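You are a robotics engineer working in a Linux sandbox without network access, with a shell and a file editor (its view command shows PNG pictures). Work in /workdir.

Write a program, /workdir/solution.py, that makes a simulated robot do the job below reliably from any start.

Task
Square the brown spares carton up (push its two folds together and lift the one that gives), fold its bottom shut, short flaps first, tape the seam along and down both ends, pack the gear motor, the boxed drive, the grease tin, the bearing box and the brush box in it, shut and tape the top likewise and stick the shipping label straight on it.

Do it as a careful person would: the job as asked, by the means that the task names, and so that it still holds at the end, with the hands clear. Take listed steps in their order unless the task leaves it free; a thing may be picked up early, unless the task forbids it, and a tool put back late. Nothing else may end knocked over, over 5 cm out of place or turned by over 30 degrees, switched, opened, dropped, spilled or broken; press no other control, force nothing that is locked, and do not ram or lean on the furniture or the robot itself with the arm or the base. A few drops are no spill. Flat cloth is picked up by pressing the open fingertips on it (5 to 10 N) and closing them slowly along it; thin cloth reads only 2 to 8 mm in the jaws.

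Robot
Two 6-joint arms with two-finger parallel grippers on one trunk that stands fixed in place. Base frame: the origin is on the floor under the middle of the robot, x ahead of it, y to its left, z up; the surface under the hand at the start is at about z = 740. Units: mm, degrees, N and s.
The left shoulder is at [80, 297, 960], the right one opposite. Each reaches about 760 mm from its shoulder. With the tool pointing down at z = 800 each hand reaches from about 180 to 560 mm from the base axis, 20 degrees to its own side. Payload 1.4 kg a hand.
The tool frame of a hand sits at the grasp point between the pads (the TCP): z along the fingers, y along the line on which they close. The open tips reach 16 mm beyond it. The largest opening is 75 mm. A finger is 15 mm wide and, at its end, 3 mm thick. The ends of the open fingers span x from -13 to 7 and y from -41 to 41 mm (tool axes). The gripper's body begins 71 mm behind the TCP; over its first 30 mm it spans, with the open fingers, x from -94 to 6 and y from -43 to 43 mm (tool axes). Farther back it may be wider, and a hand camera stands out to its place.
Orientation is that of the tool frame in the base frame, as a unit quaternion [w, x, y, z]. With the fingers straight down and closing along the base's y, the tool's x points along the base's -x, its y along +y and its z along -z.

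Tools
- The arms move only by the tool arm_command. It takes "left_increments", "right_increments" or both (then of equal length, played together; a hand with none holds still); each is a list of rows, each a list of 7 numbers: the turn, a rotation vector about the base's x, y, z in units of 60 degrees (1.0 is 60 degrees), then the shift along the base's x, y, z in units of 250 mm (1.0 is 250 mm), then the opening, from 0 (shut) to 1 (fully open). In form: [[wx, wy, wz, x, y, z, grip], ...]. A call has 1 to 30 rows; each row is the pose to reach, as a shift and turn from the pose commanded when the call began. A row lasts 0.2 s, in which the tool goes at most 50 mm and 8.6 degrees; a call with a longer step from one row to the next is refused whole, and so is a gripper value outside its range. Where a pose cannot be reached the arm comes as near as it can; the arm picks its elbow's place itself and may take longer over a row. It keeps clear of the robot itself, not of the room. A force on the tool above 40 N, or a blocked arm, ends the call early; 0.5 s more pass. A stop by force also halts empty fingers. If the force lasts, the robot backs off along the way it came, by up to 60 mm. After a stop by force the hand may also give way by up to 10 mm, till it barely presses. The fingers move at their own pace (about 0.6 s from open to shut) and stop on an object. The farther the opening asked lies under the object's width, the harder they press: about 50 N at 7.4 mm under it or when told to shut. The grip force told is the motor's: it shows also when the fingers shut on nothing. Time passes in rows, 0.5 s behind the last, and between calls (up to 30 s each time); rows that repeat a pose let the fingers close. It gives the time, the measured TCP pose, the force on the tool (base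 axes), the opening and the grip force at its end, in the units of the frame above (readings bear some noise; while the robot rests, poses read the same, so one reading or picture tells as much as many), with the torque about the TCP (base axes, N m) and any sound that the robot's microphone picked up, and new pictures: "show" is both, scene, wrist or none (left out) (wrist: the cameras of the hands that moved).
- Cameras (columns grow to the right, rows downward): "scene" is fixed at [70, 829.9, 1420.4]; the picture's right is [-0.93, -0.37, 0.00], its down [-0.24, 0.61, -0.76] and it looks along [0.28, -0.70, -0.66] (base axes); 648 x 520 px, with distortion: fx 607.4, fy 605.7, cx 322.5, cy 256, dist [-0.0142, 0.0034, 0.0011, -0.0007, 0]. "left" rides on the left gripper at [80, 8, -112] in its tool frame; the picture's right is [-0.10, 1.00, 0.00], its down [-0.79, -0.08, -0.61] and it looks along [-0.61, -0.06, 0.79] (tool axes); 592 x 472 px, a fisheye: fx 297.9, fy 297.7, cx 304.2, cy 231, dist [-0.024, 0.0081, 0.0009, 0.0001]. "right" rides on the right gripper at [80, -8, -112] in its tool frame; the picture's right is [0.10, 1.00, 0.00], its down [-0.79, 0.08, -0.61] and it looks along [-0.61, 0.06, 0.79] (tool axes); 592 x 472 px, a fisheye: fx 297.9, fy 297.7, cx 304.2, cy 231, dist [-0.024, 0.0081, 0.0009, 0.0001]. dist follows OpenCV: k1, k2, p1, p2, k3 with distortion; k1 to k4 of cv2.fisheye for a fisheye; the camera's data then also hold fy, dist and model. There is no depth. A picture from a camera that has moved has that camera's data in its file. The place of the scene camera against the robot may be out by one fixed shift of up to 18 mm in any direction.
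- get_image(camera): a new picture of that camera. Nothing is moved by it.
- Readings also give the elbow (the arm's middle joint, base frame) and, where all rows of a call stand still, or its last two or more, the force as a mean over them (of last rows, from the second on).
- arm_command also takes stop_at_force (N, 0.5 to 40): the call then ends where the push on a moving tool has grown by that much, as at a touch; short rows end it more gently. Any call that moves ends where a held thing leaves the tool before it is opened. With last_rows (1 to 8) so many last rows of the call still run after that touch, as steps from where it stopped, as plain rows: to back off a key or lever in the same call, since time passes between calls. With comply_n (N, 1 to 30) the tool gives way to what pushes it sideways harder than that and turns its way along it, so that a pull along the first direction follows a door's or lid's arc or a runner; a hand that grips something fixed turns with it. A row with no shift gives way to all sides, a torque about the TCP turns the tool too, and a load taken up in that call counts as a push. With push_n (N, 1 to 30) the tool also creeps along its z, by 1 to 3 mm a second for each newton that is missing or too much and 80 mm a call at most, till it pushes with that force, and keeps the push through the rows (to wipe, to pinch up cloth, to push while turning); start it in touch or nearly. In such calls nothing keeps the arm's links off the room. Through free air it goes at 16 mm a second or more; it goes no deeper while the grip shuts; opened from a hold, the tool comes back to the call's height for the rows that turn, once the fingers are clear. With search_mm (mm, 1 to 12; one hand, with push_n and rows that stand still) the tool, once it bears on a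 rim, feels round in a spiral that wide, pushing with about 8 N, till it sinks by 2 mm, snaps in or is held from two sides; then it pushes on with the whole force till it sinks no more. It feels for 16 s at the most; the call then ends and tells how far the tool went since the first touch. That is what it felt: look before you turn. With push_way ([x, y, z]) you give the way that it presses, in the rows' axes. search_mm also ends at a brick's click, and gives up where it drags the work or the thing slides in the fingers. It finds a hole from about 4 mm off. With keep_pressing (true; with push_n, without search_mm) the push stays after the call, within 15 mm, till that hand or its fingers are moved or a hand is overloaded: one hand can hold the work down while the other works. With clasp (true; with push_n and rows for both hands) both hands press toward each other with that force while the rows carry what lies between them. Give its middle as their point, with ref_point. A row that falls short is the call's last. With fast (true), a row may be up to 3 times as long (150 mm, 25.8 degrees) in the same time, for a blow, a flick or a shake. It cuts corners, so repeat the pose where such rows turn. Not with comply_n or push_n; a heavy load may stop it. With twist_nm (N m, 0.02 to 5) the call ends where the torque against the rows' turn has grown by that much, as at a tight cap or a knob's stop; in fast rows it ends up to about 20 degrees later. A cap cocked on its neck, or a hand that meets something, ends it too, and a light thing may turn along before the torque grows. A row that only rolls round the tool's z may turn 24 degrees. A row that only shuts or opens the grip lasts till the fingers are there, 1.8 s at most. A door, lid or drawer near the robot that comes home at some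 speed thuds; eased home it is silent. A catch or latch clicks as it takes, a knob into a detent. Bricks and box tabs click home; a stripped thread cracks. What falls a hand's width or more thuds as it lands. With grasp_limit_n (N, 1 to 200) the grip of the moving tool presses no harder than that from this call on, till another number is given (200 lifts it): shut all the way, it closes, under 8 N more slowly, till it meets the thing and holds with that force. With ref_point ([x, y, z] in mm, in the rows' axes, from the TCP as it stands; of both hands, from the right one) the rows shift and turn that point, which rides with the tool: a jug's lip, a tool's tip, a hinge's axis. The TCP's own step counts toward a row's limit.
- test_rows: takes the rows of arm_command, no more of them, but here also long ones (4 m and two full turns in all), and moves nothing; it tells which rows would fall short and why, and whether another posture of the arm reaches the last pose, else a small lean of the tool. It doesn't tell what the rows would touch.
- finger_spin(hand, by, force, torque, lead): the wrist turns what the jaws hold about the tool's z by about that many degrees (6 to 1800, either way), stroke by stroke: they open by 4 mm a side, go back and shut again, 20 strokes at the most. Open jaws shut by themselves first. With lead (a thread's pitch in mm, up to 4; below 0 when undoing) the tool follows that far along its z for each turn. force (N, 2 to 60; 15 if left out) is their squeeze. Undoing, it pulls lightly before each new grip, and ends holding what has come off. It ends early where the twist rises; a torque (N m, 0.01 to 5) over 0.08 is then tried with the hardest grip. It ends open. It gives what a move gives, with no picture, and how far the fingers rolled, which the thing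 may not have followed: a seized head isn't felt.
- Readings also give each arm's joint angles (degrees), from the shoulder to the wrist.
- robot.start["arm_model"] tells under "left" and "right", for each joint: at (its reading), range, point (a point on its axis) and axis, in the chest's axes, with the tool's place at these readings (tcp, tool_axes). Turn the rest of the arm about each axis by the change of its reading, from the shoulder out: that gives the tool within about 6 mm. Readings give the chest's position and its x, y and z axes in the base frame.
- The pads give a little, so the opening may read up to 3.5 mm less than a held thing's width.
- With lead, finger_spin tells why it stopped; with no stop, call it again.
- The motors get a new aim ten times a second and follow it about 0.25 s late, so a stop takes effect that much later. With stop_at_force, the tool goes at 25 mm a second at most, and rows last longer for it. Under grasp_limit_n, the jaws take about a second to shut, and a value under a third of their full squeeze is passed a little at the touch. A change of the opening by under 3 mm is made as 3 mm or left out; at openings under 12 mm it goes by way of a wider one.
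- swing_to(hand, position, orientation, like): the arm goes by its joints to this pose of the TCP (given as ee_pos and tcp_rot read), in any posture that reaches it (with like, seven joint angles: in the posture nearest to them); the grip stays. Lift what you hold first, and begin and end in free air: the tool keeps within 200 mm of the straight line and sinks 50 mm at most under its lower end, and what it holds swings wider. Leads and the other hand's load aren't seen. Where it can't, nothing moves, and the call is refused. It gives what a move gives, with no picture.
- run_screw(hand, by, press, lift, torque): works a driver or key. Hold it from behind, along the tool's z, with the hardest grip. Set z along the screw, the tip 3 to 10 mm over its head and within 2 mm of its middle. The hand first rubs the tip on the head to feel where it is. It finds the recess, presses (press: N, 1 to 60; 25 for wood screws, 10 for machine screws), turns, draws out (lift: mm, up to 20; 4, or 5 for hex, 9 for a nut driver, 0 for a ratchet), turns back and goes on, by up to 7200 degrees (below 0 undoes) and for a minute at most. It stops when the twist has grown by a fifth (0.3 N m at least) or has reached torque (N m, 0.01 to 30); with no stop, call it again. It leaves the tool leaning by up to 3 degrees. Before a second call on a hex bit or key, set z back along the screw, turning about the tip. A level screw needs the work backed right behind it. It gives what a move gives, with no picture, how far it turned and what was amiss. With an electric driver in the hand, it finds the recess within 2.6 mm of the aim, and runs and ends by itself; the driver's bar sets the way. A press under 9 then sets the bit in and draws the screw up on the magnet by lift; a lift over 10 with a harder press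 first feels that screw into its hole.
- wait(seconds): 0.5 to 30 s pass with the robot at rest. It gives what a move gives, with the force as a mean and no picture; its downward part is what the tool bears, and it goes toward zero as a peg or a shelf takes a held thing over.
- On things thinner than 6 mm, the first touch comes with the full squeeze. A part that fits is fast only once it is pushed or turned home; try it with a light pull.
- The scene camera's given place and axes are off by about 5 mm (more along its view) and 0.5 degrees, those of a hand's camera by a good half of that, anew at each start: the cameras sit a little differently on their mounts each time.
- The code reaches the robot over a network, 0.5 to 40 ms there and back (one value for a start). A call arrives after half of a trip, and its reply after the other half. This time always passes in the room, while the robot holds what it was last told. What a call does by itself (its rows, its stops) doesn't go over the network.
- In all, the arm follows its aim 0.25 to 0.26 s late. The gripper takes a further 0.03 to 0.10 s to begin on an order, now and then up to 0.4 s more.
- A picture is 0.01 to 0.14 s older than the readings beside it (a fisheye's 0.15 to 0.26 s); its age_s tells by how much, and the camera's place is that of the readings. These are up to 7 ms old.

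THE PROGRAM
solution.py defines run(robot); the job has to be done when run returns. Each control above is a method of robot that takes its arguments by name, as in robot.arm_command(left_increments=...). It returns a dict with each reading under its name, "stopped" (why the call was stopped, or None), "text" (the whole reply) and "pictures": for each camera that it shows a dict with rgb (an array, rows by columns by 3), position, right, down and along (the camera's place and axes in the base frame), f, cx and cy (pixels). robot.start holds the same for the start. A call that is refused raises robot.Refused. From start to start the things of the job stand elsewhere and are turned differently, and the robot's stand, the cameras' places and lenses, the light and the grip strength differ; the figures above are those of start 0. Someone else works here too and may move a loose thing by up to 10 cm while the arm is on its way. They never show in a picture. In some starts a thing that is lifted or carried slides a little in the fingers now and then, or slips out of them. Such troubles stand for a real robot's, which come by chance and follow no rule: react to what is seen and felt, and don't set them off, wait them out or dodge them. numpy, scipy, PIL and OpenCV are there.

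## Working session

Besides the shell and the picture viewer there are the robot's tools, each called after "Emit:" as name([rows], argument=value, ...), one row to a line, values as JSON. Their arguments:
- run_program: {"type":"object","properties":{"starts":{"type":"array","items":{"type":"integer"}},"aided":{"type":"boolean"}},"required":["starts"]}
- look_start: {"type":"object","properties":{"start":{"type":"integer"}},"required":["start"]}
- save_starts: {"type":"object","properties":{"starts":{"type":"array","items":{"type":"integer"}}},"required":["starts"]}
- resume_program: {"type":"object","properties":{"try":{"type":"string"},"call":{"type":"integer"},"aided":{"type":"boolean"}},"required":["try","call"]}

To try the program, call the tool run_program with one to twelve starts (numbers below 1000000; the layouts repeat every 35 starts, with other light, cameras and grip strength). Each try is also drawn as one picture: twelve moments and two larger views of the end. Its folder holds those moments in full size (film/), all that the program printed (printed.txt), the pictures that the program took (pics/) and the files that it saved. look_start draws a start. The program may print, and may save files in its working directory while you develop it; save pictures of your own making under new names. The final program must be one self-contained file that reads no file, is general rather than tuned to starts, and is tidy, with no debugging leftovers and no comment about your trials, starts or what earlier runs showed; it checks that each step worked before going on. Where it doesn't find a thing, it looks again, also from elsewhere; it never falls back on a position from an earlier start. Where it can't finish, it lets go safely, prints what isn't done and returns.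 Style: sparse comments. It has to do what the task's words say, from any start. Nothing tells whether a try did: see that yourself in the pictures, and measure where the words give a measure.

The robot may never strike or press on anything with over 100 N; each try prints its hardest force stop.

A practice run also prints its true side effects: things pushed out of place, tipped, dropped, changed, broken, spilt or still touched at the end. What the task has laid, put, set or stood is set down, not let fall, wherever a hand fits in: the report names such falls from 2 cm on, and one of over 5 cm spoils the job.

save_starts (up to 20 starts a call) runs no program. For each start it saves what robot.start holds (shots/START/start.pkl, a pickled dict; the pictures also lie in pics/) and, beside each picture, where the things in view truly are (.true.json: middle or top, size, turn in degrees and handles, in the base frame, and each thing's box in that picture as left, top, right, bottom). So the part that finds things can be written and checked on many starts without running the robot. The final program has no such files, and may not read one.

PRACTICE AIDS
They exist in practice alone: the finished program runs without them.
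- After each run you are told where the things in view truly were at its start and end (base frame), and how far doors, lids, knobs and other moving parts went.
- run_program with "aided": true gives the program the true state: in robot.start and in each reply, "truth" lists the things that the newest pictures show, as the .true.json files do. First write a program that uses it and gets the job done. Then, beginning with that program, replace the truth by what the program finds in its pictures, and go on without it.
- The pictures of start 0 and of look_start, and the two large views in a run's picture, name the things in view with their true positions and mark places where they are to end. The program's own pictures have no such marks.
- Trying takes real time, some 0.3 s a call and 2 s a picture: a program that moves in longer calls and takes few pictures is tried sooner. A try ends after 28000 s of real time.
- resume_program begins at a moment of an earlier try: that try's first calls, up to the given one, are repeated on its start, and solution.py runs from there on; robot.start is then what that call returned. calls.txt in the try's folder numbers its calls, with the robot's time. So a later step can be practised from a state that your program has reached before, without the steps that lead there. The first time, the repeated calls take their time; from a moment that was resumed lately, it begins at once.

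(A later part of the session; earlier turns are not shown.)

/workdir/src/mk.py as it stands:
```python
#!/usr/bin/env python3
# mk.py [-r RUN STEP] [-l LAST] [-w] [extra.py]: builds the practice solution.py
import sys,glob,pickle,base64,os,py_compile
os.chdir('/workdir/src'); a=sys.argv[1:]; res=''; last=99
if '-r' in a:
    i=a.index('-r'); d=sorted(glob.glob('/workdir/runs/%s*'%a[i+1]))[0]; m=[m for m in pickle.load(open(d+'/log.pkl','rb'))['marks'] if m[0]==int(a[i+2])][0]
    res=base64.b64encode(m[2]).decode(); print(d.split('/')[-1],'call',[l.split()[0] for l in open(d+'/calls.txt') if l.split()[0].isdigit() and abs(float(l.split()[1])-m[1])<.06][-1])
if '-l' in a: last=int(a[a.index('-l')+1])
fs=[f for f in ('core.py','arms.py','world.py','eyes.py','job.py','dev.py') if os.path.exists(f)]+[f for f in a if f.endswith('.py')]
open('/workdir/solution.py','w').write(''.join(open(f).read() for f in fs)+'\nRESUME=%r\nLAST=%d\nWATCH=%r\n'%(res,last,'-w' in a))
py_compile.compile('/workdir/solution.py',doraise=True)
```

```bash
cd /workdir; ls; wc -l src/*.py; cat mk.py; cat src/core.py
```

```text
__pycache__
data
dev
pics
runs
shots
solution.py
src
start0
  182 src/arms.py
  218 src/core.py
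  127 src/dev.py
  620 src/job.py
   11 src/mk.py
   67 src/world.py
 1225 total
"""Set up the brown spares carton, tape its bottom, pack it, tape its top and label it."""
from itertools import product

import cv2
import numpy as np
from scipy.optimize import least_squares
from scipy.spatial.transform import Rotation

X, Y, Z = EYE = np.eye(3)
HANDS = ('left', 'right')
SIDE = {'left': 1, 'right': -1}
OTHER = {'left': 'right', 'right': 'left'}
TABLE = 740.0
TIP = 16.0
LIMITS = np.array([[-148, 173], [-88, 118], [2, 175], [-88, 88], [2, 178], [-118, 118]], float)
STIFFNESS = np.array([80, 80, 80, 10, 10, 10.0])  # N m per radian


class Failed(Exception):
    """A step did not work."""


# Geometry. Most of these functions take whole batches.

def vec(*a):
    return np.stack(np.broadcast_arrays(*a), -1).astype(float)


def dot(a, b):
    return (a * b).sum(-1)


def norm(a):
    return np.sqrt(dot(a, a))


def unit(a):
    return a / np.maximum(norm(a), 1e-9)[..., None]


def sin(deg):
    return np.sin(np.radians(deg))


def cos(deg):
    return np.cos(np.radians(deg))


def heading(deg):
    return vec(cos(deg), sin(deg), 0)


def azimuth(a):
    return np.degrees(np.arctan2(a[..., 1], a[..., 0]))


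def wrap(deg, period=360):
    return (deg + period / 2) % period - period / 2


def rot(axis, deg):
    w = unit(axis) * np.radians(deg)[..., None]
    return Rotation.from_rotvec(w.reshape(-1, 3)).as_matrix().reshape(*w.shape, 3)


def turn_between(A, B):
    """The rotation vector, in degrees, that takes A to B."""
    return Rotation.from_matrix(B @ np.swapaxes(A, -1, -2)).as_rotvec(degrees=True)


def apply(R, a):
    return dot(R, np.asarray(a)[..., None, :])


def frame(z, x):
    """Tool axes with the fingers along z and the camera's side toward x."""
    z = unit(z)
    x = unit(x - dot(x, z)[..., None] * z)
    x, z = np.broadcast_arrays(x, z)
    return np.stack([x, np.cross(z, x), z], -1)


def aimed(az, tilt, roll=0):
    """Fingers leaning from straight down toward az; with no roll the camera is underneath."""
    return rot(Z, az) @ rot(-Y, tilt) @ frame(-Z, -X) @ rot(Z, roll)


def search(score, lo, hi, size=240, rounds=7, first=None):
    """Maximises a batched score within bounds."""
    rng = np.random.default_rng(1)
    lo, hi = np.asarray(lo, float), np.asarray(hi, float)
    x = rng.uniform(lo, hi, (3 * size, len(lo)))
    if first is not None:
        x = np.vstack([first, x])
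    s = score(x)
    for k in range(rounds):
        best = np.argsort(-s)[:size // 12]
        step = (hi - lo) * .1 * .04 ** (k / rounds)
        new = np.clip(x[rng.choice(best, size)] + step * rng.normal(size=(size, len(lo))), lo, hi)
        x, s = np.vstack([x[best], new]), np.concatenate([s[best], score(new)])
    return x[np.argmax(s)], s.max()


# The arms' kinematics and shape.

def joints_for(hand, p, R):
    """Joint angles for a tool pose, and the degrees left to the nearest stop (below 0: out of reach)."""
    s, x, z = SIDE[hand], R[..., 0], R[..., 2]
    w = p - 166.3 * z - 44 * x - vec(60, 300 * s, 960)
    az = azimuth(w)
    e = heading(az)
    pitch = wrap(np.degrees(np.arctan2(dot(z, e), z[..., 2])) - 135) + 135
    r, h = dot(w, e) - 20 - 74 * sin(pitch), w[..., 2] - 74 * cos(pitch)
    c = (r * r + h * h - 264 ** 2 - 252.25 ** 2) / (2 * 264 * 252.25)
    bend = np.degrees(np.arccos(np.clip(c, -1, 1)))
    q2 = np.degrees(np.arctan2(r, h) - np.arctan2(252.25 * sin(bend), 264 + 252.25 * cos(bend)))
    out = np.degrees(np.arcsin(np.clip(dot(z, heading(az + 90)), -1, 1)))
    x0 = cos(pitch)[..., None] * e - sin(pitch)[..., None] * Z
    roll = np.degrees(np.arctan2(dot(x, np.cross(z, x0)), dot(x, x0)))
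    q = vec(-s * az, q2, bend + 13.76, pitch - q2 - bend - 13.76, 90 + s * out, -s * roll)
    room = np.minimum(q - LIMITS[:, 0], LIMITS[:, 1] - q).min(-1)
    return q, np.minimum(room, (bend - 10) / 2) - 100 * np.maximum(c - 1, 0)


def chain(hand, q):
    """Tool pose, and the six joints' points and axes, at the joint angles q."""
    s = SIDE[hand]
    q1, q2, q3, q4, q5, q6 = np.moveaxis(q, -1, 0)[..., None]
    e, n = heading(-s * q1[..., 0]), heading(90 - s * q1[..., 0])

    def way(t):
        return sin(t) * e + cos(t) * Z

    pitch = q2 + q3 + q4
    base = vec(60, 300 * s, 960) + 0 * e
    shoulder = base + 20 * e
    elbow = shoulder + 264 * way(q2)
    wrist = elbow + 252.25 * way(q2 + q3 - 13.76)
    w, x0 = wrist + 74 * way(pitch), way(pitch + 90)
    z = sin(q5) * way(pitch) - s * cos(q5) * n
    R = frame(z, cos(q6) * x0 - s * sin(q6) * np.cross(z, x0))
    points = np.stack([base, shoulder, elbow, wrist, w, w], -2)
    return w + 44 * R[..., 0] + 166.3 * z, R, points, np.stack([-s * Z + 0 * e, n, n, n, -s * x0, -s * z], -2)


def pressing(hand, p, R, *loads):
    """The pose to command so that the soft arm rests at (p, R) while it exerts the loads (force, point)."""
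    q, room = joints_for(hand, p, R)
    if room < -5:
        return p, R
    points, axes = chain(hand, q)[2:]
    torque = sum(dot(axes, np.cross(at - points, force)) for force, at in loads) / 1000
    return chain(hand, q + np.degrees(torque / STIFFNESS))[:2]


PALM = np.array([(x, y, -77, 12) for x in (-84, -57, -30, -3) for y in (-33, -11, 11, 33)]
                + [(-44, 0, z, 31) for z in (-110, -140, -170)] + [(-80, 0, -96, 15), (91, -8, -124, 22), (91, 8, -124, 22)]
                + [(x, 0, -122, 12) for x in (0, 22, 44, 66)], float)
FINGER = np.array([(x, r, z, r) for z, r, xs in ((14, 2, (-6, 5)), (2, 3.5, (-17, -7, 4)), (-12, 6, (-28, -14, 1)),
                                                 (-28, 8, (-42, -22, -1)), (-48, 11, (-80, -55, -30, -4))) for x in xs], float)


def hand_balls(opening, fingers=True):
    """The gripper as balls (x, y, z, radius) in the tool's axes."""
    one = FINGER + (0, opening / 2, 0, 0)
    return np.vstack([one, one * (1, -1, 1, 1), PALM]) if fingers else PALM


def arm_balls(hand, q, balls):
    """Centres and radii of the given balls, which ride on the tool, and of those of the arm."""
    p, R, at, axes = chain(hand, q)
    up = -SIDE[hand] * axes[..., 4, :]
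    shoulder, elbow, wrist, w = (at[..., k, :] for k in (1, 2, 3, 4))
    links = [(w + t * up, 31) for t in (15, -15, -45, -70)] + [(wrist + t * axes[..., 3, :], 33) for t in (-15, 15)]
    links += [(wrist + t * (elbow - wrist), 37) for t in np.linspace(.15, 1, 6)]
    links += [(elbow + t * (shoulder - elbow), 42) for t in (.2, .4, .6)]
    centres = np.concatenate([p[..., None, :] + balls[:, :3] @ np.swapaxes(R, -1, -2), np.stack([c for c, _ in links], -2)], -2)
    return centres, np.concatenate([balls[:, 3], [r for _, r in links]])


def block(centre, az, size):
    """An upright box on the table, as middle, axes and half sizes."""
    return vec(centre[0], centre[1], TABLE + size[2] / 2), rot(Z, az), np.array(size) / 2


def gaps(centres, radii, boxes):
    """The distance from each ball to the nearest box."""
    flat = centres.reshape(-1, 3).astype(np.float32)
    least = np.full(len(flat), 999, np.float32)
    for middle, axes, half in boxes:
        d = np.abs(np.float32(axes.T) @ flat.T - np.float32(middle @ axes)[:, None]) - np.float32(half)[:, None]
        least = np.minimum(least, np.sqrt((np.maximum(d, 0) ** 2).sum(0)) + np.minimum(d.max(0), 0))
    return least.reshape(centres.shape[:-1]) - radii


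def link_box(a, b, r):
    return (a + b) / 2, frame(b - a, X if abs(unit(b - a)[0]) < .9 else Y), vec(r, r, norm(b - a) / 2 + r / 2)


def arm_boxes(hand, p, R, opening):
    at, axes = chain(hand, joints_for(hand, p, R)[0])[2:]
    up = -SIDE[hand] * axes[4]
    parts = (((-10, 0, -6), (17, opening / 2 + 10, 22)), ((-44, 0, -56), (51, max(43, opening / 2 + 25), 30)),
             ((-44, 0, -140), (30, 30, 56)), ((46, 0, -124), (62, 24, 18)))
    return [(p + R @ vec(*c), R, vec(*half)) for c, half in parts] + [
        link_box(at[4] + 15 * up, at[4] - 74 * up, 34), link_box(at[2], at[3], 36), link_box(at[1], at[2], 40)]


TOP = (vec(400, 0, TABLE - 200), EYE, vec(1500, 1500, 200))
TRUNK = [(vec(60, 300 * s, 850), EYE, vec(50, 50, 115)) for s in (1, -1)] + [
    (vec(-80, 0, 1100), EYE, vec(55, 50, 400)), (vec(0, 0, 750), EYE, vec(148, 460, 98))]


def ease(hand, p, R, balls, boxes, joints=True):
    """How well poses can be taken: the least of the joints' room in degrees and the clearance in millimetres."""
    q, room = joints_for(hand, p, R)
    clear = gaps(*arm_balls(hand, q, balls), boxes).min(-1)
    return np.minimum(room, clear) if joints else clearcat: mk.py: No such file or directory
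```

```bash
cd /workdir; cat src/arms.py src/world.py
```

```text
CAMERA = {h: vec(80, 8 * SIDE[h], -112) for h in HANDS}


def tipped(point, R, grip=0):
    """The waypoint that puts the fingertips at a point."""
    return point - TIP * R[..., 2], R, grip


def pushing(hand, point, R, force, grip=0):
    return (*pressing(hand, *tipped(point, R)[:2], (force, point)), grip)


def between(A, B, f):
    w = turn_between(A, B)
    return rot(w, f * norm(w)) @ A


def reachable(hand, p, R, grip):
    q, room = joints_for(hand, p, R)
    return (p, R, grip) if room > 0 else (*chain(hand, np.clip(q, np.maximum(LIMITS[:, 0], (-180, -90, 24, -90, 0, -180)), LIMITS[:, 1]))[:2], grip)


class Arms:
    """Moves the arms through waypoints (place, axes, grip) and keeps their readings."""

    def __init__(self, robot):
        self.robot, self.read = robot, dict(robot.start)
        self.aim = {h: (*self.pose(h), min(1, self.opening(h) / 75)) for h in HANDS}

    def pose(self, hand):
        R = Rotation.from_quat(np.roll(self.read[hand + '_tcp_rot'], -1)).as_matrix()
        return np.array(self.read[hand + '_ee_pos'], float), R

    def tip(self, hand):
        p, R = self.pose(hand)
        return p + TIP * R[:, 2]

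    def opening(self, hand):
        return self.read[hand + '_opening']

    def ask(self, control, **args):
        reply = getattr(self.robot, control)(**args)
        self.read.update(reply)
        return reply

    def picture(self, hand):
        shot = self.ask('get_image', camera=hand)['pictures'][hand]
        return dict(shot, hand=hand, poses={h: (*self.pose(h), self.opening(h)) for h in HANDS})

    def rows(self, ways, speed, turn):
        rows = {h: [self.aim[h]] for h in ways}
        for i in range(max(map(len, ways.values()))):
            legs = {h: (rows[h][-1], reachable(h, *way[min(i, len(way) - 1)])) for h, way in ways.items()}
            need = max(max(norm(b[0] - a[0]) / speed, norm(turn_between(a[1], b[1])) / turn) for a, b in legs.values())
            n = max(1, int(np.ceil(need * 5 - 1e-6)))
            for h, (a, b) in legs.items():
                rows[h] += [(a[0] + (b[0] - a[0]) * k / n, between(a[1], b[1], k / n), b[2]) for k in range(1, n + 1)]
        return {h: r[1:] for h, r in rows.items()}

    def move(self, ways, speed=120, turn=35, hold=0, **options):
        """Plays a list of waypoints for each named hand. Tells whether an asked-for stop ended it."""
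        rows = {h: r + r[-1:] * hold for h, r in self.rows(ways, speed, turn).items()}
        for i in range(0, len(next(iter(rows.values()))), 30):
            args = {h + '_increments': [[*map(float, turn_between(self.aim[h][1], R) / 60), *map(float, (p - self.aim[h][0]) / 250), float(grip)]
                                        for p, R, grip in r[i:i + 30]] for h, r in rows.items()}
            reply = self.ask('arm_command', **args, **options)
            short = [h for h in rows if any(key.startswith(h + ' hand out of reach') for key in reply)]
            for h, r in rows.items():
                self.aim[h] = r[i:i + 30][-1]
                if reply['stopped'] or h in short:
                    self.aim[h] = (*self.pose(h), self.aim[h][2])
            if reply['stopped'] and 'stop_at_force' in options:
                return True
            if reply['stopped'] or short:
                raise Failed(reply['stopped'] or 'the %s hand fell short' % short[0])
        return False

    def both(self, pairs, **how):
        return self.move(dict(zip(HANDS, zip(*pairs))), **how)

    def lag(self, hand, most):
        """By how much the joints trail their command, as far as a force of `most` explains it."""
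        q = joints_for(hand, *self.pose(hand))[0]
        lag = joints_for(hand, *self.aim[hand][:2])[0] - q
        points, axes = chain(hand, q)[2:]
        give = np.cross(axes, self.tip(hand) - points) / 1000 / STIFFNESS[:, None]
        force = np.linalg.lstsq(give, np.radians(lag), rcond=None)[0]
        return lag * min(1, most / max(norm(force), 1e-6))

    def track(self, goals, within=4, tries=3, most=16, speed=60):
        """Takes hands to waypoints against a load, leading each by what it lags. Tells how far off they stay."""
        for _ in range(tries):
            self.move({h: [(*chain(h, joints_for(h, p, R)[0] + self.lag(h, most))[:2], grip)] for h, (p, R, grip) in goals.items()}, speed=speed)
            off = max(norm(self.tip(h) - p - TIP * R[:, 2]) for h, (p, R, _) in goals.items())
            if off < within:
                break
        return off

    def grip(self, hand, grip, hold=2, **options):
        self.move({hand: [(*self.aim[hand][:2], grip)]}, hold=hold, **options)
        return self.opening(hand)

    def shift(self, hand, by, **how):
        p, R, grip = self.aim[hand]
        self.move({hand: [(p + by, R, grip)]}, **how)

    def route(self, hand, goal, balls, boxes):
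        """Joint angles along a clear way to the goal."""
        a, b = joints_for(hand, *self.aim[hand][:2])[0], joints_for(hand, *goal[:2])[0]
        t = np.linspace(0, 1, 25)
        bumps = np.stack([np.interp(t, (0, .2, .8, 1), y) for y in ((0, 1, 0, 0), (0, 0, 1, 0))], 1)

        def joints(x):
            return a + t[:, None] * (b - a) + bumps @ x.reshape(-1, 2, 6)

        ends = gaps(*arm_balls(hand, np.stack([a, b]), balls), boxes).min(-1) - 2
        wanted = np.minimum(35, np.minimum(ends[0] + 120 * t, ends[1] + 120 * (1 - t)))

        def lack(q):
            stops = np.minimum(q - LIMITS[:, 0], LIMITS[:, 1] - q).min(-1)
            room = np.minimum(stops, q[..., 2] - 24)
            clear = gaps(*arm_balls(hand, q, balls), boxes).min(-1)
            return np.maximum(np.maximum(wanted - clear, 4 * (min(3, room[0, 0], room[0, -1]) - room)), 0).max(-1)

        def score(x):
            q = joints(x)
            return -lack(q) - .03 * norm(np.diff(q, axis=1) * (3, 3, 3, 1.5, 1.5, .7)).sum(-1)

        x = np.zeros(12)
        if lack(joints(x))[0] > 3:
            span = np.tile((25, 45, 45, 40, 30, 40), 2)
            x = search(score, -span, span, size=96, rounds=8, first=x)[0]
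            if lack(joints(x))[0] > 25:
                raise Failed('no clear way for the %s hand' % hand)
        return joints(x)[0]

    def travel(self, goals, boxes, loads=None, speed=220):
        """Takes hands through free air to their waypoints, together where they stay well apart."""
        ways = {}
        for hand, goal in goals.items():
            other = OTHER[hand]
            p, R, grip = goals[other] if other in ways else self.aim[other]
            balls = hand_balls(75 * max(goal[2], self.aim[hand][2]))
            balls = np.vstack([balls, loads[hand]]) if loads and hand in loads else balls
            q = self.route(hand, goal, balls, [TOP] + TRUNK + boxes + arm_boxes(other, p, R, 75 * grip))
            ways[hand] = q, balls
        if len(ways) == 2:
            (a, ra), (b, rb) = (arm_balls(h, *ways[h]) for h in HANDS)
            if (norm(a[:, :, None] - b[:, None]) - ra[:, None] - rb).min() > 40:
                return self.follow({h: w[0] for h, w in ways.items()}, goals, speed)
        for hand, (q, _) in ways.items():
            self.follow({hand: q}, goals, speed)

    def follow(self, joints, goals, speed):
        t = np.linspace(0, 24, 241)
        poses = {h: chain(h, np.stack([np.interp(t, range(25), j) for j in q.T], 1))[:2] for h, q in joints.items()}
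        time = np.max([np.maximum(norm(np.diff(p, axis=0)) / speed, norm(turn_between(R[:-1], R[1:])) / 39) for p, R in poses.values()], 0)
        time = np.concatenate([[0], np.cumsum(time)])
        at = np.searchsorted(time, np.linspace(0, time[-1], int(time[-1] * 5) + 2)[1:-1])
        self.move({h: [(p[i], R[i], goals[h][2]) for i in at] + [goals[h]] for h, (p, R) in poses.items()}, speed=245, turn=42)

    def viewpoint(self, hand, target, boxes, az, tilt, far, other=None, grip=0):
        """A waypoint whose camera sees the target from about that direction and distance."""
        p, R, g = other or self.aim[OTHER[hand]]
        boxes = [TOP] + TRUNK + boxes + arm_boxes(OTHER[hand], p, R, 75 * g)
        now = joints_for(hand, *self.aim[hand][:2])[0]

        def poses(x):
            V = aimed(az + x[:, 0], tilt + x[:, 1], x[:, 2])
            R = V @ rot(Y, 19)
            return target - (far + x[:, 3:]) * V[..., 2] - apply(R, CAMERA[hand]), R

        def score(x):
            q, room = joints_for(hand, *poses(x))
            clear = gaps(*arm_balls(hand, q, hand_balls(75 * grip)), boxes).min(-1)
            cost = .1 * np.abs(x[:, 0]) + .3 * np.abs(x[:, 1]) + .05 * np.abs(x[:, 3]) + .05 * np.abs(q - now).max(-1)
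            return 3 * np.minimum(np.minimum(room - 5, clear - 35), 0) - cost

        p, R = poses(search(score, (-60, -20, -180, -100), (60, 20, 180, 100), size=120)[0][None])
        return p[0], R[0], grip


# The things of the job. Sizes are given along their own direction, across it, and upward.

GOODS = ('gear motor', 'boxed drive', 'grease tin', 'bearing box', 'brush box')
SIZES = {'gear motor': (92, 40, 40), 'boxed drive': (85, 50, 32), 'grease tin': (50, 50, 40), 'bearing box': (42, 42, 28),
         'brush box': (56, 36, 22), 'label feeder': (118, 120, 75), 'flat carton': (261, 392, 13), 'tube': (261, 237, 167),
         'lying carton': (185, 167, 237)}
GUN_PARTS = (((-92, -17, 29), (61, 14, 15)), ((26, 9, 29), (56, 54, 29)), ((117, -33, 29), (37, 30, 29)))
LABEL = vec(114, 76, 0)
HALF = vec(118.5, 83.5, 0)
FLAP = 80.0
STANDING, UPRIGHT, FLOOR = 921.5, 841.0, 747.0
# Where each of the goods is to lie, from the carton's middle: away from the robot, and to its left.
SLOTS = dict(zip(GOODS, ((50, -60), (45, 60), (-30, -72), (-30, 72), (-20, 0))))
LEANS = np.arange(-25, 66, 5.0)
SQUEEZE = dict(zip(GOODS, (30, 16, 22, 14, 12)))


class Thing:
    def __init__(self, name, centre, az, base=TABLE):
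        self.name, self.centre, self.az = name, vec(centre[0], centre[1], base), az

    def at(self, u, v=0, z=0):
        return self.centre + apply(rot(Z, self.az), vec(u, v, z))

    def boxes(self):
        if self.name == 'tape gun':
            return [(self.at(*c), rot(Z, self.az), vec(*half)) for c, half in GUN_PARTS]
        label = [(self.at(-26, 0, 75), rot(Z, self.az), LABEL / 2 + Z)] if self.name == 'label feeder' else []
        size = vec(*SIZES[self.name])
        return [(self.at(0, 0, size[2] / 2), rot(Z, self.az), size / 2)] + label


class Carton(Thing):
    """The carton on end. Its direction is that of the seam; even flaps are the short ones, and 90 degrees is shut."""

    def __init__(self, centre, az, hinge, flaps=(0, 0, 0, 0)):
        super().__init__('carton', centre, az)
        self.hinge, self.flaps = hinge, np.array(flaps, float)

    def out(self, k):
        return heading(self.az + 90 * k)

    def facing(self, way):
        return max(range(4), key=lambda k: self.out(k) @ way)

    def crease(self, k):
        return self.centre + (HALF[k % 2] - 1.8) * self.out(k) + (self.hinge - TABLE - 3.8 * (1 - k % 2)) * Z

    def boxes(self, thick=1.8):
        """Walls and flaps; what they are made thicker by is added outside."""
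        boxes = []
        for k in range(4):
            R, top, width = rot(Z, self.az + 90 * k), self.crease(k), HALF[1 - k % 2]
            F = R @ rot(-Y, self.flaps[k])
            boxes += [(top - (top[2] - TABLE) / 2 * Z + (thick - 1.8) * R[:, 0], R, vec(thick, width, (top[2] - TABLE) / 2)),
                      (top + F @ vec(thick - 1.8, 0, FLAP / 2), F, vec(thick, width - 5, FLAP / 2))]
        return boxes


# The tape gun: where it is held, its roller and its centre of mass, and its shape as balls.
HANDLE, ROLLER, GUN_MASS = vec(-55, -17, 20), vec(141, -50, 29), vec(20, -10, 29)
GUN_WEIGHT = 3.8
GUN_BALLS = np.array([(x, -17, 29, 17) for x in range(-138, -30, 26)] + [(27 + 28 * cos(a), 9 + 28 * sin(a), 29, 29) for a in range(0, 360, 45)]
                     + [(x, y, z, 14) for x, y in ((95, -18), (95, -45), (118, -22), (141, -50), (141, -14)) for z in (14, 44)], float)
WORKING_GRIP = aimed(180, 0)
```

```bash
cd /workdir; sed -n 1,330p src/job.py
```

```text
class Job:
    def __init__(self, robot):
        self.arms = Arms(robot)
        self.things, self.edge, self.packed = {}, None, []

    @property
    def carton(self):
        return self.things['carton']

    def boxes(self, *skip):
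        rear = block(self.edge.at(720, 700), self.edge.az, (400, 2000, 240))
        return [rear] + [box for name, thing in self.things.items() if name not in skip for box in thing.boxes()]

    def travel(self, skip=(), loads=None, **goals):
        self.arms.travel(goals, self.boxes(*skip), loads)

    def best(self, hand, poses, lo, hi, opening=0, skip=(), cost=None, enough=15, extra=(), load=None):
        """The choice within bounds for which a run of poses is easiest to take."""
        boxes = TRUNK + self.boxes(*skip) + list(extra)
        balls = hand_balls(opening) if load is None else np.vstack([hand_balls(opening), load])

        def score(x):
            return np.minimum(ease(hand, *poses(x), balls, boxes).min(-1), enough) - (cost(x) if cost else 0)

        x = search(score, lo, hi, size=120)[0]
        return x, ease(hand, *poses(x[None]), balls, boxes).min()

    def survey(self):
        shots = []
        for az, r, z, tilt in ((0, 110, 1135, 10), (-12, 200, 1155, 20)):
            goals = {}
            for h in HANDS:
                R = aimed(az * SIDE[h], tilt)
                goals[h] = vec(60, 300 * SIDE[h], z) + r * heading(az * SIDE[h]) - R @ CAMERA[h], R, 0
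            self.arms.travel(goals, [])
            shots += [self.arms.picture(h) for h in HANDS]
        self.edge, self.things = self.find_all(shots)

    def work_place(self):
        """The spot nearest the middle of both arms' reach where the carton can be turned."""
        boxes = self.boxes('carton')

        def score(x):
            p = vec(x[:, 0], x[:, 1], TABLE + 10)
            inside = (p - self.edge.centre) @ heading(self.edge.az)
            return np.minimum(gaps(p, 165, boxes), 0) + 3 * np.minimum(inside - 105, 0) - .3 * norm(x - (385, 0))

        return vec(*search(score, (300, -150), (600, 200))[0], TABLE)

    # Squaring

    def square(self):
        arms, flat = self.arms, self.carton
        left, turn = heading(flat.az + 90), rot(Z, flat.az)

        def stop_poses(x):
            R = turn @ aimed(x[:, :1], x[:, 1:2], x[:, 2:3])
            return tipped(flat.at(x[:, 3:], vec(202, 170), 4), R)[:2]

        def lift_poses(x):
            R = turn @ rot(X, 14) @ aimed(0, x[:, :1])
            return tipped(flat.at(x[:, 1:], vec(-205, -195), 4), R)[:2]

        x, _ = self.best('left', stop_poses, (-90, 10, -125, -32), (-10, 45, -55, 10), skip=['carton'],
                         cost=lambda x: np.abs(x - (-50, 30, -90, -15)) @ (.1, .2, .1, .1))
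        y, _ = self.best('right', lift_poses, (5, -28), (45, 0), skip=['carton'], cost=lambda y: np.abs(y - (20, x[3])) @ (.15, .2))
        stop, lifter = stop_poses(x[None])[1][0, 0], lift_poses(y[None])[1][0, 0]
        A, C = flat.at(x[3], 195), flat.at(y[1], -195)
        self.travel(left=tipped(A + 7 * left + 70 * Z, stop), right=tipped(C - 10 * left + 70 * Z, lifter))
        self.look_at_folds()
        arms.both([(tipped(A + 7 * left + 14 * Z, stop), tipped(C - 10 * left + 14 * Z, lifter))], speed=80)
        arms.both([(pushing('left', A + 7 * left - 2 * Z, stop, -6 * Z), pushing('right', C - 10 * left + Z, lifter, -3 * Z))], speed=30)
        A, floor = arms.tip('left'), arms.tip('right')[2]

        def at(angle, push, press=7, shift=0):
            fold = C + 160 * ((cos(2) - cos(angle)) * left + (sin(angle) - sin(2)) * Z)
            way = unit(A - fold)
            return (pushing('left', A + shift * left + (0 if press else 10) * Z, stop, -push * way * (1, 1, 0) - press * Z),
                    pushing('right', fold + shift * left, lifter, push * way))

        for height in (6, 4, 2, 5, 3):
            C[2] = floor + height
            arms.move({'right': [tipped(C - 9 * left, lifter), tipped(C, lifter), pushing('right', C + 3 * left, lifter, 4 * left)]}, speed=40)
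            C = arms.tip('right')
            arms.both([at(*s) for s in ((2, 4), (3, 8), (4.5, 12), (4.5, 17), (4.5, 23), (9, 22), (14, 20), (22, 14), (35, 8))], speed=50)
            self.note('opened', C[2] - floor, norm(A - C), norm(A - C) - norm(arms.tip('left') - arms.tip('right')))
            if norm(A - C) - norm(arms.tip('left') - arms.tip('right')) > 12:
                break
            arms.both([at(14, 8), at(2, 4), at(2, 0)], speed=60)
        else:
            raise Failed('the carton does not open')
        shift = float(np.clip((self.work_place() - flat.at(0, 77)) @ left, -170, -50))
        arms.both([at(45, 5), at(60, 4), at(75, 3), at(88, 3), at(88, 3, 0), at(88, 3, 0, shift)], speed=70)
        self.things['carton'] = Thing('tube', flat.at(0, 77 + shift), flat.az)
        self.break_creases()
        self.see_tube()

    def break_creases(self):
        """Bends the tube well past square with open jaws astride its top crease, so that it stays square by itself."""
        arms, tube = self.arms, self.carton
        ahead, left = heading(tube.az), heading(tube.az + 90)

        def astride(lean, angle):
            S = rot(Z, tube.az) @ rot(X, 90 - angle / 2)
            corner = tube.at(-5, -HALF[0] - 165 * cos(angle), 2 + 165 * sin(angle))
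            return corner - (27 * cos(angle / 2) / sin(angle / 2))[..., None] * S[..., 2], S @ aimed(0, lean)

        lean = self.best('right', lambda x: tipped(*astride(x, vec(90, 115, 140)))[:2], [10], [55], 55, ['carton'],
                         lambda x: .1 * np.abs(x[:, 0] - 20))[0][0]

        def at(angle, push, press, by=0):
            point, R = astride(lean, np.float64(angle))
            return pushing('right', point + by, R, push * left - press * Z, .73)

        arms.move({'right': [at(88, 3, 0, -38 * left - 2 * Z), at(88, 3, 0, -34 * left + 16 * Z), at(90, 3, 0, 16 * Z), at(90, 3, 0), at(91, 3, 9)]}, speed=50)
        self.watch('astride')
        p, R, _ = arms.aim['left']
        arms.move({'left': [(p + 30 * left + 25 * Z, R, 0), (p + 60 * left + 200 * Z - 40 * ahead, R, 0),
                            (p + 150 * left + 220 * Z - 60 * ahead, R, 0)]}, speed=180)
        self.watch('left off')
        arms.move({'right': [at(100, 2.5, 9), at(112, 1.5, 8), at(124, 1, 7), at(136, 1, 9)]}, speed=60)
        arms.ask('wait', seconds=6)
        self.watch('over')
        arms.move({'right': [at(124, 0, 3), at(112, 0, 2), at(100, 0, 1), at(88, 0, 0), at(88, 0, 0, 60 * Z - 50 * left)]}, speed=80)
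        self.watch('off')

    def stand_up(self):
        """Tips the lying tube over its far end by its upper long flap, so that its bottom comes up."""
        arms, tube, place = self.arms, self.carton, self.work_place()
        pivots = tube.at(131), place - HALF[1] * X
        stages = np.array([(0, 0, 0, 32), (15, 0, 0, 17), (31, 0, 0, 0), (31, 0, 25, 0), (50, .5, 25, 0), (70, 1, 25, 0),
                           (70, 1, 0, 0), (80, 1, 0, 0), (90, 1, 0, 0), (0, 0, 0, 32)], float)
        depth = vec(*[18] * 9, -32)[:, None]

        def poses(x, s):
            tilt, share, lift, bend = stages.T
            A = rot(Z, tube.az * (1 - share)) @ rot(Y, tilt)
            F = A @ rot(Y, bend)
            p = pivots[0] + share[:, None] * (pivots[1] - pivots[0]) + lift[:, None] * Z + apply(A, vec(-262, x[:, 1:], 165))
            return p + depth * F[..., 0], F @ rot(Z, -s * x[:, :1]) @ frame(X, s * Y)

        options = {h: self.best(h, lambda x: poses(x, SIDE[h]), (0, -25), (55, 25), 60, ['carton'],
                                lambda x: np.abs(x - (30, 0)) @ (.1, .2)) for h in HANDS}
        hand = max(HANDS, key=lambda h: options[h][1])
        self.note('stand', options)
        p, R = (a[0] for a in poses(options[hand][0][None], SIDE[hand]))
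        self.rest(OTHER[hand])
        self.travel(**{hand: (p[9], R[9], .8)})
        arms.move({hand: [(p[0], R[0], .8), (p[0], R[0], .5), (p[1], R[1], .35), (p[2], R[2], .2)]}, speed=70)
        self.pinch(hand)
        arms.move({hand: [(p[k], R[k], 0) for k in (3, 4, 5)]}, speed=80)
        arms.move({hand: [(p[k], R[k], 0) for k in (6, 7, 8)]}, speed=50)
        self.things['carton'] = Carton(place, 90, STANDING)
        arms.grip(hand, .5)
        arms.shift(hand, 35 * Z - 30 * R[8][:, 2])
        self.see_carton()

    def rest(self, *hands):
        goals = {}
        for h in hands:
            goals[h] = vec(290, 290 * SIDE[h], 1040), aimed(-15 * SIDE[h], 25), 0
        self.travel(**goals)

    def look(self, target, far=340, tilt=38):
        """Pictures of a point from both sides."""
        goals = {}
        for h in HANDS:
            az = azimuth(target - vec(100, 400 * SIDE[h], 0))
            goals[h] = self.arms.viewpoint(h, target, self.boxes(), az, tilt, far, goals.get(OTHER[h]))
        self.travel(**goals)
        return [self.arms.picture(h) for h in HANDS]

    def turn_carton(self, az):
        """Carries the carton by an upright long flap to the work place, with its seam toward az."""
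        arms, c, place = self.arms, self.carton, self.work_place()
        share = np.linspace(0, 1, 7)
        skew, along = (g.reshape(-1, 1) for g in np.meshgrid(np.arange(-10, 56, 5.0), np.arange(-45, 46, 15.0)))
        boxes, options = TRUNK + self.boxes('carton'), []
        for hand, k, back, by in product(HANDS, (1, 3), (0, 180), wrap(az - c.az, 180) + vec(-180, 0, 180)):
            if abs(by) < 125:
                p = c.centre + share[:, None] * (place - c.centre) + apply(rot(Z, by * share), c.crease(k) - c.centre + 60 * Z + along[..., None] * c.out(0))
                R = aimed(c.az + back + by * share, skew)
                room = np.minimum(ease(hand, p + 12 * Z, R, hand_balls(50), boxes).min(-1), ease(hand, p[:, 0], R[:, 0], PALM, c.boxes()))
                room = np.minimum(room, joints_for(hand, p[:, ::6] + 50 * Z, R[:, ::6])[1].min(-1) + 5)
                score = np.minimum(room, 15) - .08 * np.abs(along[:, 0]) - .02 * abs(by) - .03 * np.abs(skew[:, 0])
                i = score.argmax()
                options.append((score[i], hand, p[i], R[i], c.az + by))
        score, hand, p, R, az = max(options, key=lambda option: option[0])
        self.note('turn', score, hand, az)
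        self.rest(OTHER[hand])
        self.travel(**{hand: (p[0] + 50 * Z, R[0], .65)})
        arms.move({hand: [(p[0], R[0], .65)]}, speed=70)
        self.pinch(hand)
        arms.move({hand: [(a + 14 * Z, b, 0) for a, b in zip(p, R)]}, speed=80, turn=30)
        arms.move({hand: [(p[-1], R[-1], 0)]}, speed=30)
        self.things['carton'] = Carton(place, wrap(az - 45, 180) + 45, c.hinge, c.flaps)
        arms.grip(hand, .5)
        arms.shift(hand, 50 * Z)
        self.see_carton()

    # Folding

    def fork(self, hand, x, inward, up, lean):
        """Open jaws at a hand's flap: the upper fingertip folds it, the lower one centres the carton from outside the wall."""
        c, s = self.carton, SIDE[hand]
        k = c.facing(s * Y)
        S = aimed(azimuth(-c.out(k)), lean, -90 * s)
        R = S @ rot(-Y, x[:, 1:])
        upper = c.crease(k) - inward[:, None] * c.out(k) + up[:, None] * Z + x[:, :1, None] * S[..., 0]
        return upper - TIP * R[..., 2] - 38 * R[..., 1] * np.sign(R[..., 2:, 1]), R

    def fold_pair(self, deep, seconds):
        """Folds the flaps to the left and right together, holds them at the last of the given stages, and lets go."""
        arms, c = self.arms, self.carton
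        there = [(-30, 50, 45), (0, 48, 45), (28, 47, 45), (48, 42, 45), (54, 20, 42)] + deep
        stages = np.array(there + deep[-2::-1] + [(52, 15, 38), (40, 50, 42), (5, 80, 42), (-35, 85, 45)], float)
        boxes = TRUNK + self.boxes('carton') + [box for k in range(4) if k % 2 != c.facing(Y) % 2 for box in c.boxes()[2 * k:2 * k + 2]]

        def score(x):
            room = [ease(h, *self.fork(h, x[:, (0, 1 + i)], *stages.T), hand_balls(75), boxes).min(-1) for i, h in enumerate(HANDS)]
            return np.minimum(np.minimum(*room), 14) - np.abs(x - (15, 0, 0)) @ (.08, .08, .08)

        x, room = search(score, (0, -10, -10), (50, 30, 30), size=60, rounds=5)
        self.note('fork', x, room)
        ways = {h: [(p, R, 1) for p, R in zip(*(a[0] for a in self.fork(h, x[None, (0, 1 + i)], *stages.T)))] for i, h in enumerate(HANDS)}
        last = len(there) - 1
        self.travel(**{h: way[0] for h, way in ways.items()})
        arms.move({h: way[1:2] for h, way in ways.items()}, speed=70)
        for k in range(2, last):
            arms.track({h: way[k] for h, way in ways.items()}, tries=1)
        self.note('folded', arms.track({h: way[last] for h, way in ways.items()}, within=2.5, tries=4))
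        self.watch('over')
        arms.ask('wait', seconds=seconds)
        arms.move({h: way[last + 1:] for h, way in ways.items()}, speed=90)

    def fold_short(self):
        self.fold_pair([(54, 0, 35), (48, -24, 27), (34, -44, 19)], 5)
        self.carton.flaps[::2] = 88
        self.see_carton()

    def fold_long(self):
        self.fold_pair([(55, 10, 38), (55, 2, 35)], 8)
        self.carton.flaps[1::2] = 50
        self.see_carton()

    def hold_shut(self):
        """The left hand's two fingers press the long flaps down at the near end of the seam."""
        arms, c = self.arms, self.carton
        R, top = aimed(c.az, 29), c.at(-80, 0, c.hinge - TABLE + 2)
        self.travel(left=tipped(top + 75 * Z, R, 1))
        for height in (45, 22, 5):
            arms.track({'left': tipped(top + height * Z, R, 1)}, tries=1)
        self.note('held', arms.track({'left': tipped(top + 2 * Z, R, 1)}, tries=2), arms.read['left_contact_force'])
        arms.move({'left': [pushing('left', arms.tip('left'), R, -14 * Z, 1)]}, speed=40)
        c.flaps[:] = 90
        self.watch('held')

    # Taping

    def holding(self, roller, G, force=0 * Z, weight=GUN_WEIGHT, grip=0):
        """The right hand's waypoint for a place of the gun's roller and a direction of its axes."""
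        loads = (force, roller), (weight * Z, roller + G @ (GUN_MASS - ROLLER))
        return (*pressing('right', roller + G @ (HANDLE - ROLLER), G @ self.gun_grip, *loads), grip)

    def gun_load(self):
        return {'right': np.column_stack([(GUN_BALLS[:, :3] - HANDLE) @ self.gun_grip, GUN_BALLS[:, 3]])}

    def carrying_grip(self):
        gun = self.things['tape gun']
        lean = self.best('right', lambda x: (gun.at(*HANDLE) + vec(0, 90)[:, None] * Z + 0 * x[..., None], aimed(gun.az + vec(0, 0), x)),
                         [20], [45], 52, ['tape gun'], lambda x: .1 * x[:, 0], 12)[0][0]
        return aimed(0, lean)

    def take_gun(self, grip):
        arms, self.gun_grip = self.arms, grip

        def at(lift, weight, opening):
            gun = self.things['tape gun']
            return self.holding(gun.at(*ROLLER) + lift * Z, rot(Z, gun.az), weight=weight, grip=opening)

        self.travel(right=at(90, 0, .7))
        self.see_gun()
        arms.move({'right': [at(60, 0, .7), at(0, 0, .7)]}, speed=80)
        arms.track({'right': at(0, 0, .7)}, within=2, tries=1, most=3)
        if not 17 < arms.grip('right', 0, hold=3, grasp_limit_n=200) < 27:
            raise Failed('the gun is not between the fingers')
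        arms.move({'right': [at(5, GUN_WEIGHT, 0), at(80, GUN_WEIGHT, 0)]}, speed=80)
        return self.things.pop('tape gun')

    def put_gun(self, place):
        def at(lift, weight=GUN_WEIGHT, opening=0):
            return self.holding(place.at(*ROLLER) + lift * Z, rot(Z, place.az), weight=weight, grip=opening)

        self.travel(right=at(80), loads=self.gun_load())
        self.arms.move({'right': [at(12)]}, speed=90)
        self.arms.move({'right': [at(0), at(0, 0)]}, speed=35)
        self.arms.grip('right', .7)
        self.arms.move({'right': [at(90, 0, .7)]})
        self.things['tape gun'] = place

    def parking_place(self, grip):
        """Where the gun can be laid down with the given grip and taken again with the working one."""
        work, boxes = self.work_place(), self.boxes('tape gun', 'carton')

        def score(x):
            G = rot(Z, x[:, 2:])
            centre = vec(x[:, :1], x[:, 1:2], TABLE)
            balls = centre + apply(G, GUN_BALLS[:, :3])
            handle = centre + apply(G, HANDLE) + vec(0, 90)[:, None] * Z
            reach = [ease('right', handle, (G @ g).repeat(2, 1), hand_balls(52), TRUNK + boxes).min(-1) for g in (grip, WORKING_GRIP)]
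            clear = gaps(balls, GUN_BALLS[:, 3], boxes).min(-1)
            apart = (norm((balls - work)[..., :2]) - GUN_BALLS[:, 3]).min(-1) - 165
            inside = self.on_table(balls[:, 5:]).min(-1) - 20
            rooms = np.stack([2.5 * reach[0], 2.5 * reach[1], clear, apart, inside])
            return np.minimum(rooms.min(0), 30) + .1 * np.minimum(rooms, 70).sum(0)

        x, room = search(score, (200, -750, -150), (700, -100, 130), size=480)
        self.note('park', x, room)
        return Thing('tape gun', x, x[2])

    def on_table(self, points):
        local = (points - self.edge.centre) @ rot(Z, self.edge.az)
        return np.minimum(local[..., 0], local[..., 1])

    def turn_gun(self):
        """Lays the gun down turned, because the hand can take the working grip only from there."""
        self.first_grip = self.carrying_grip()
        place = self.parking_place(self.first_grip)
```

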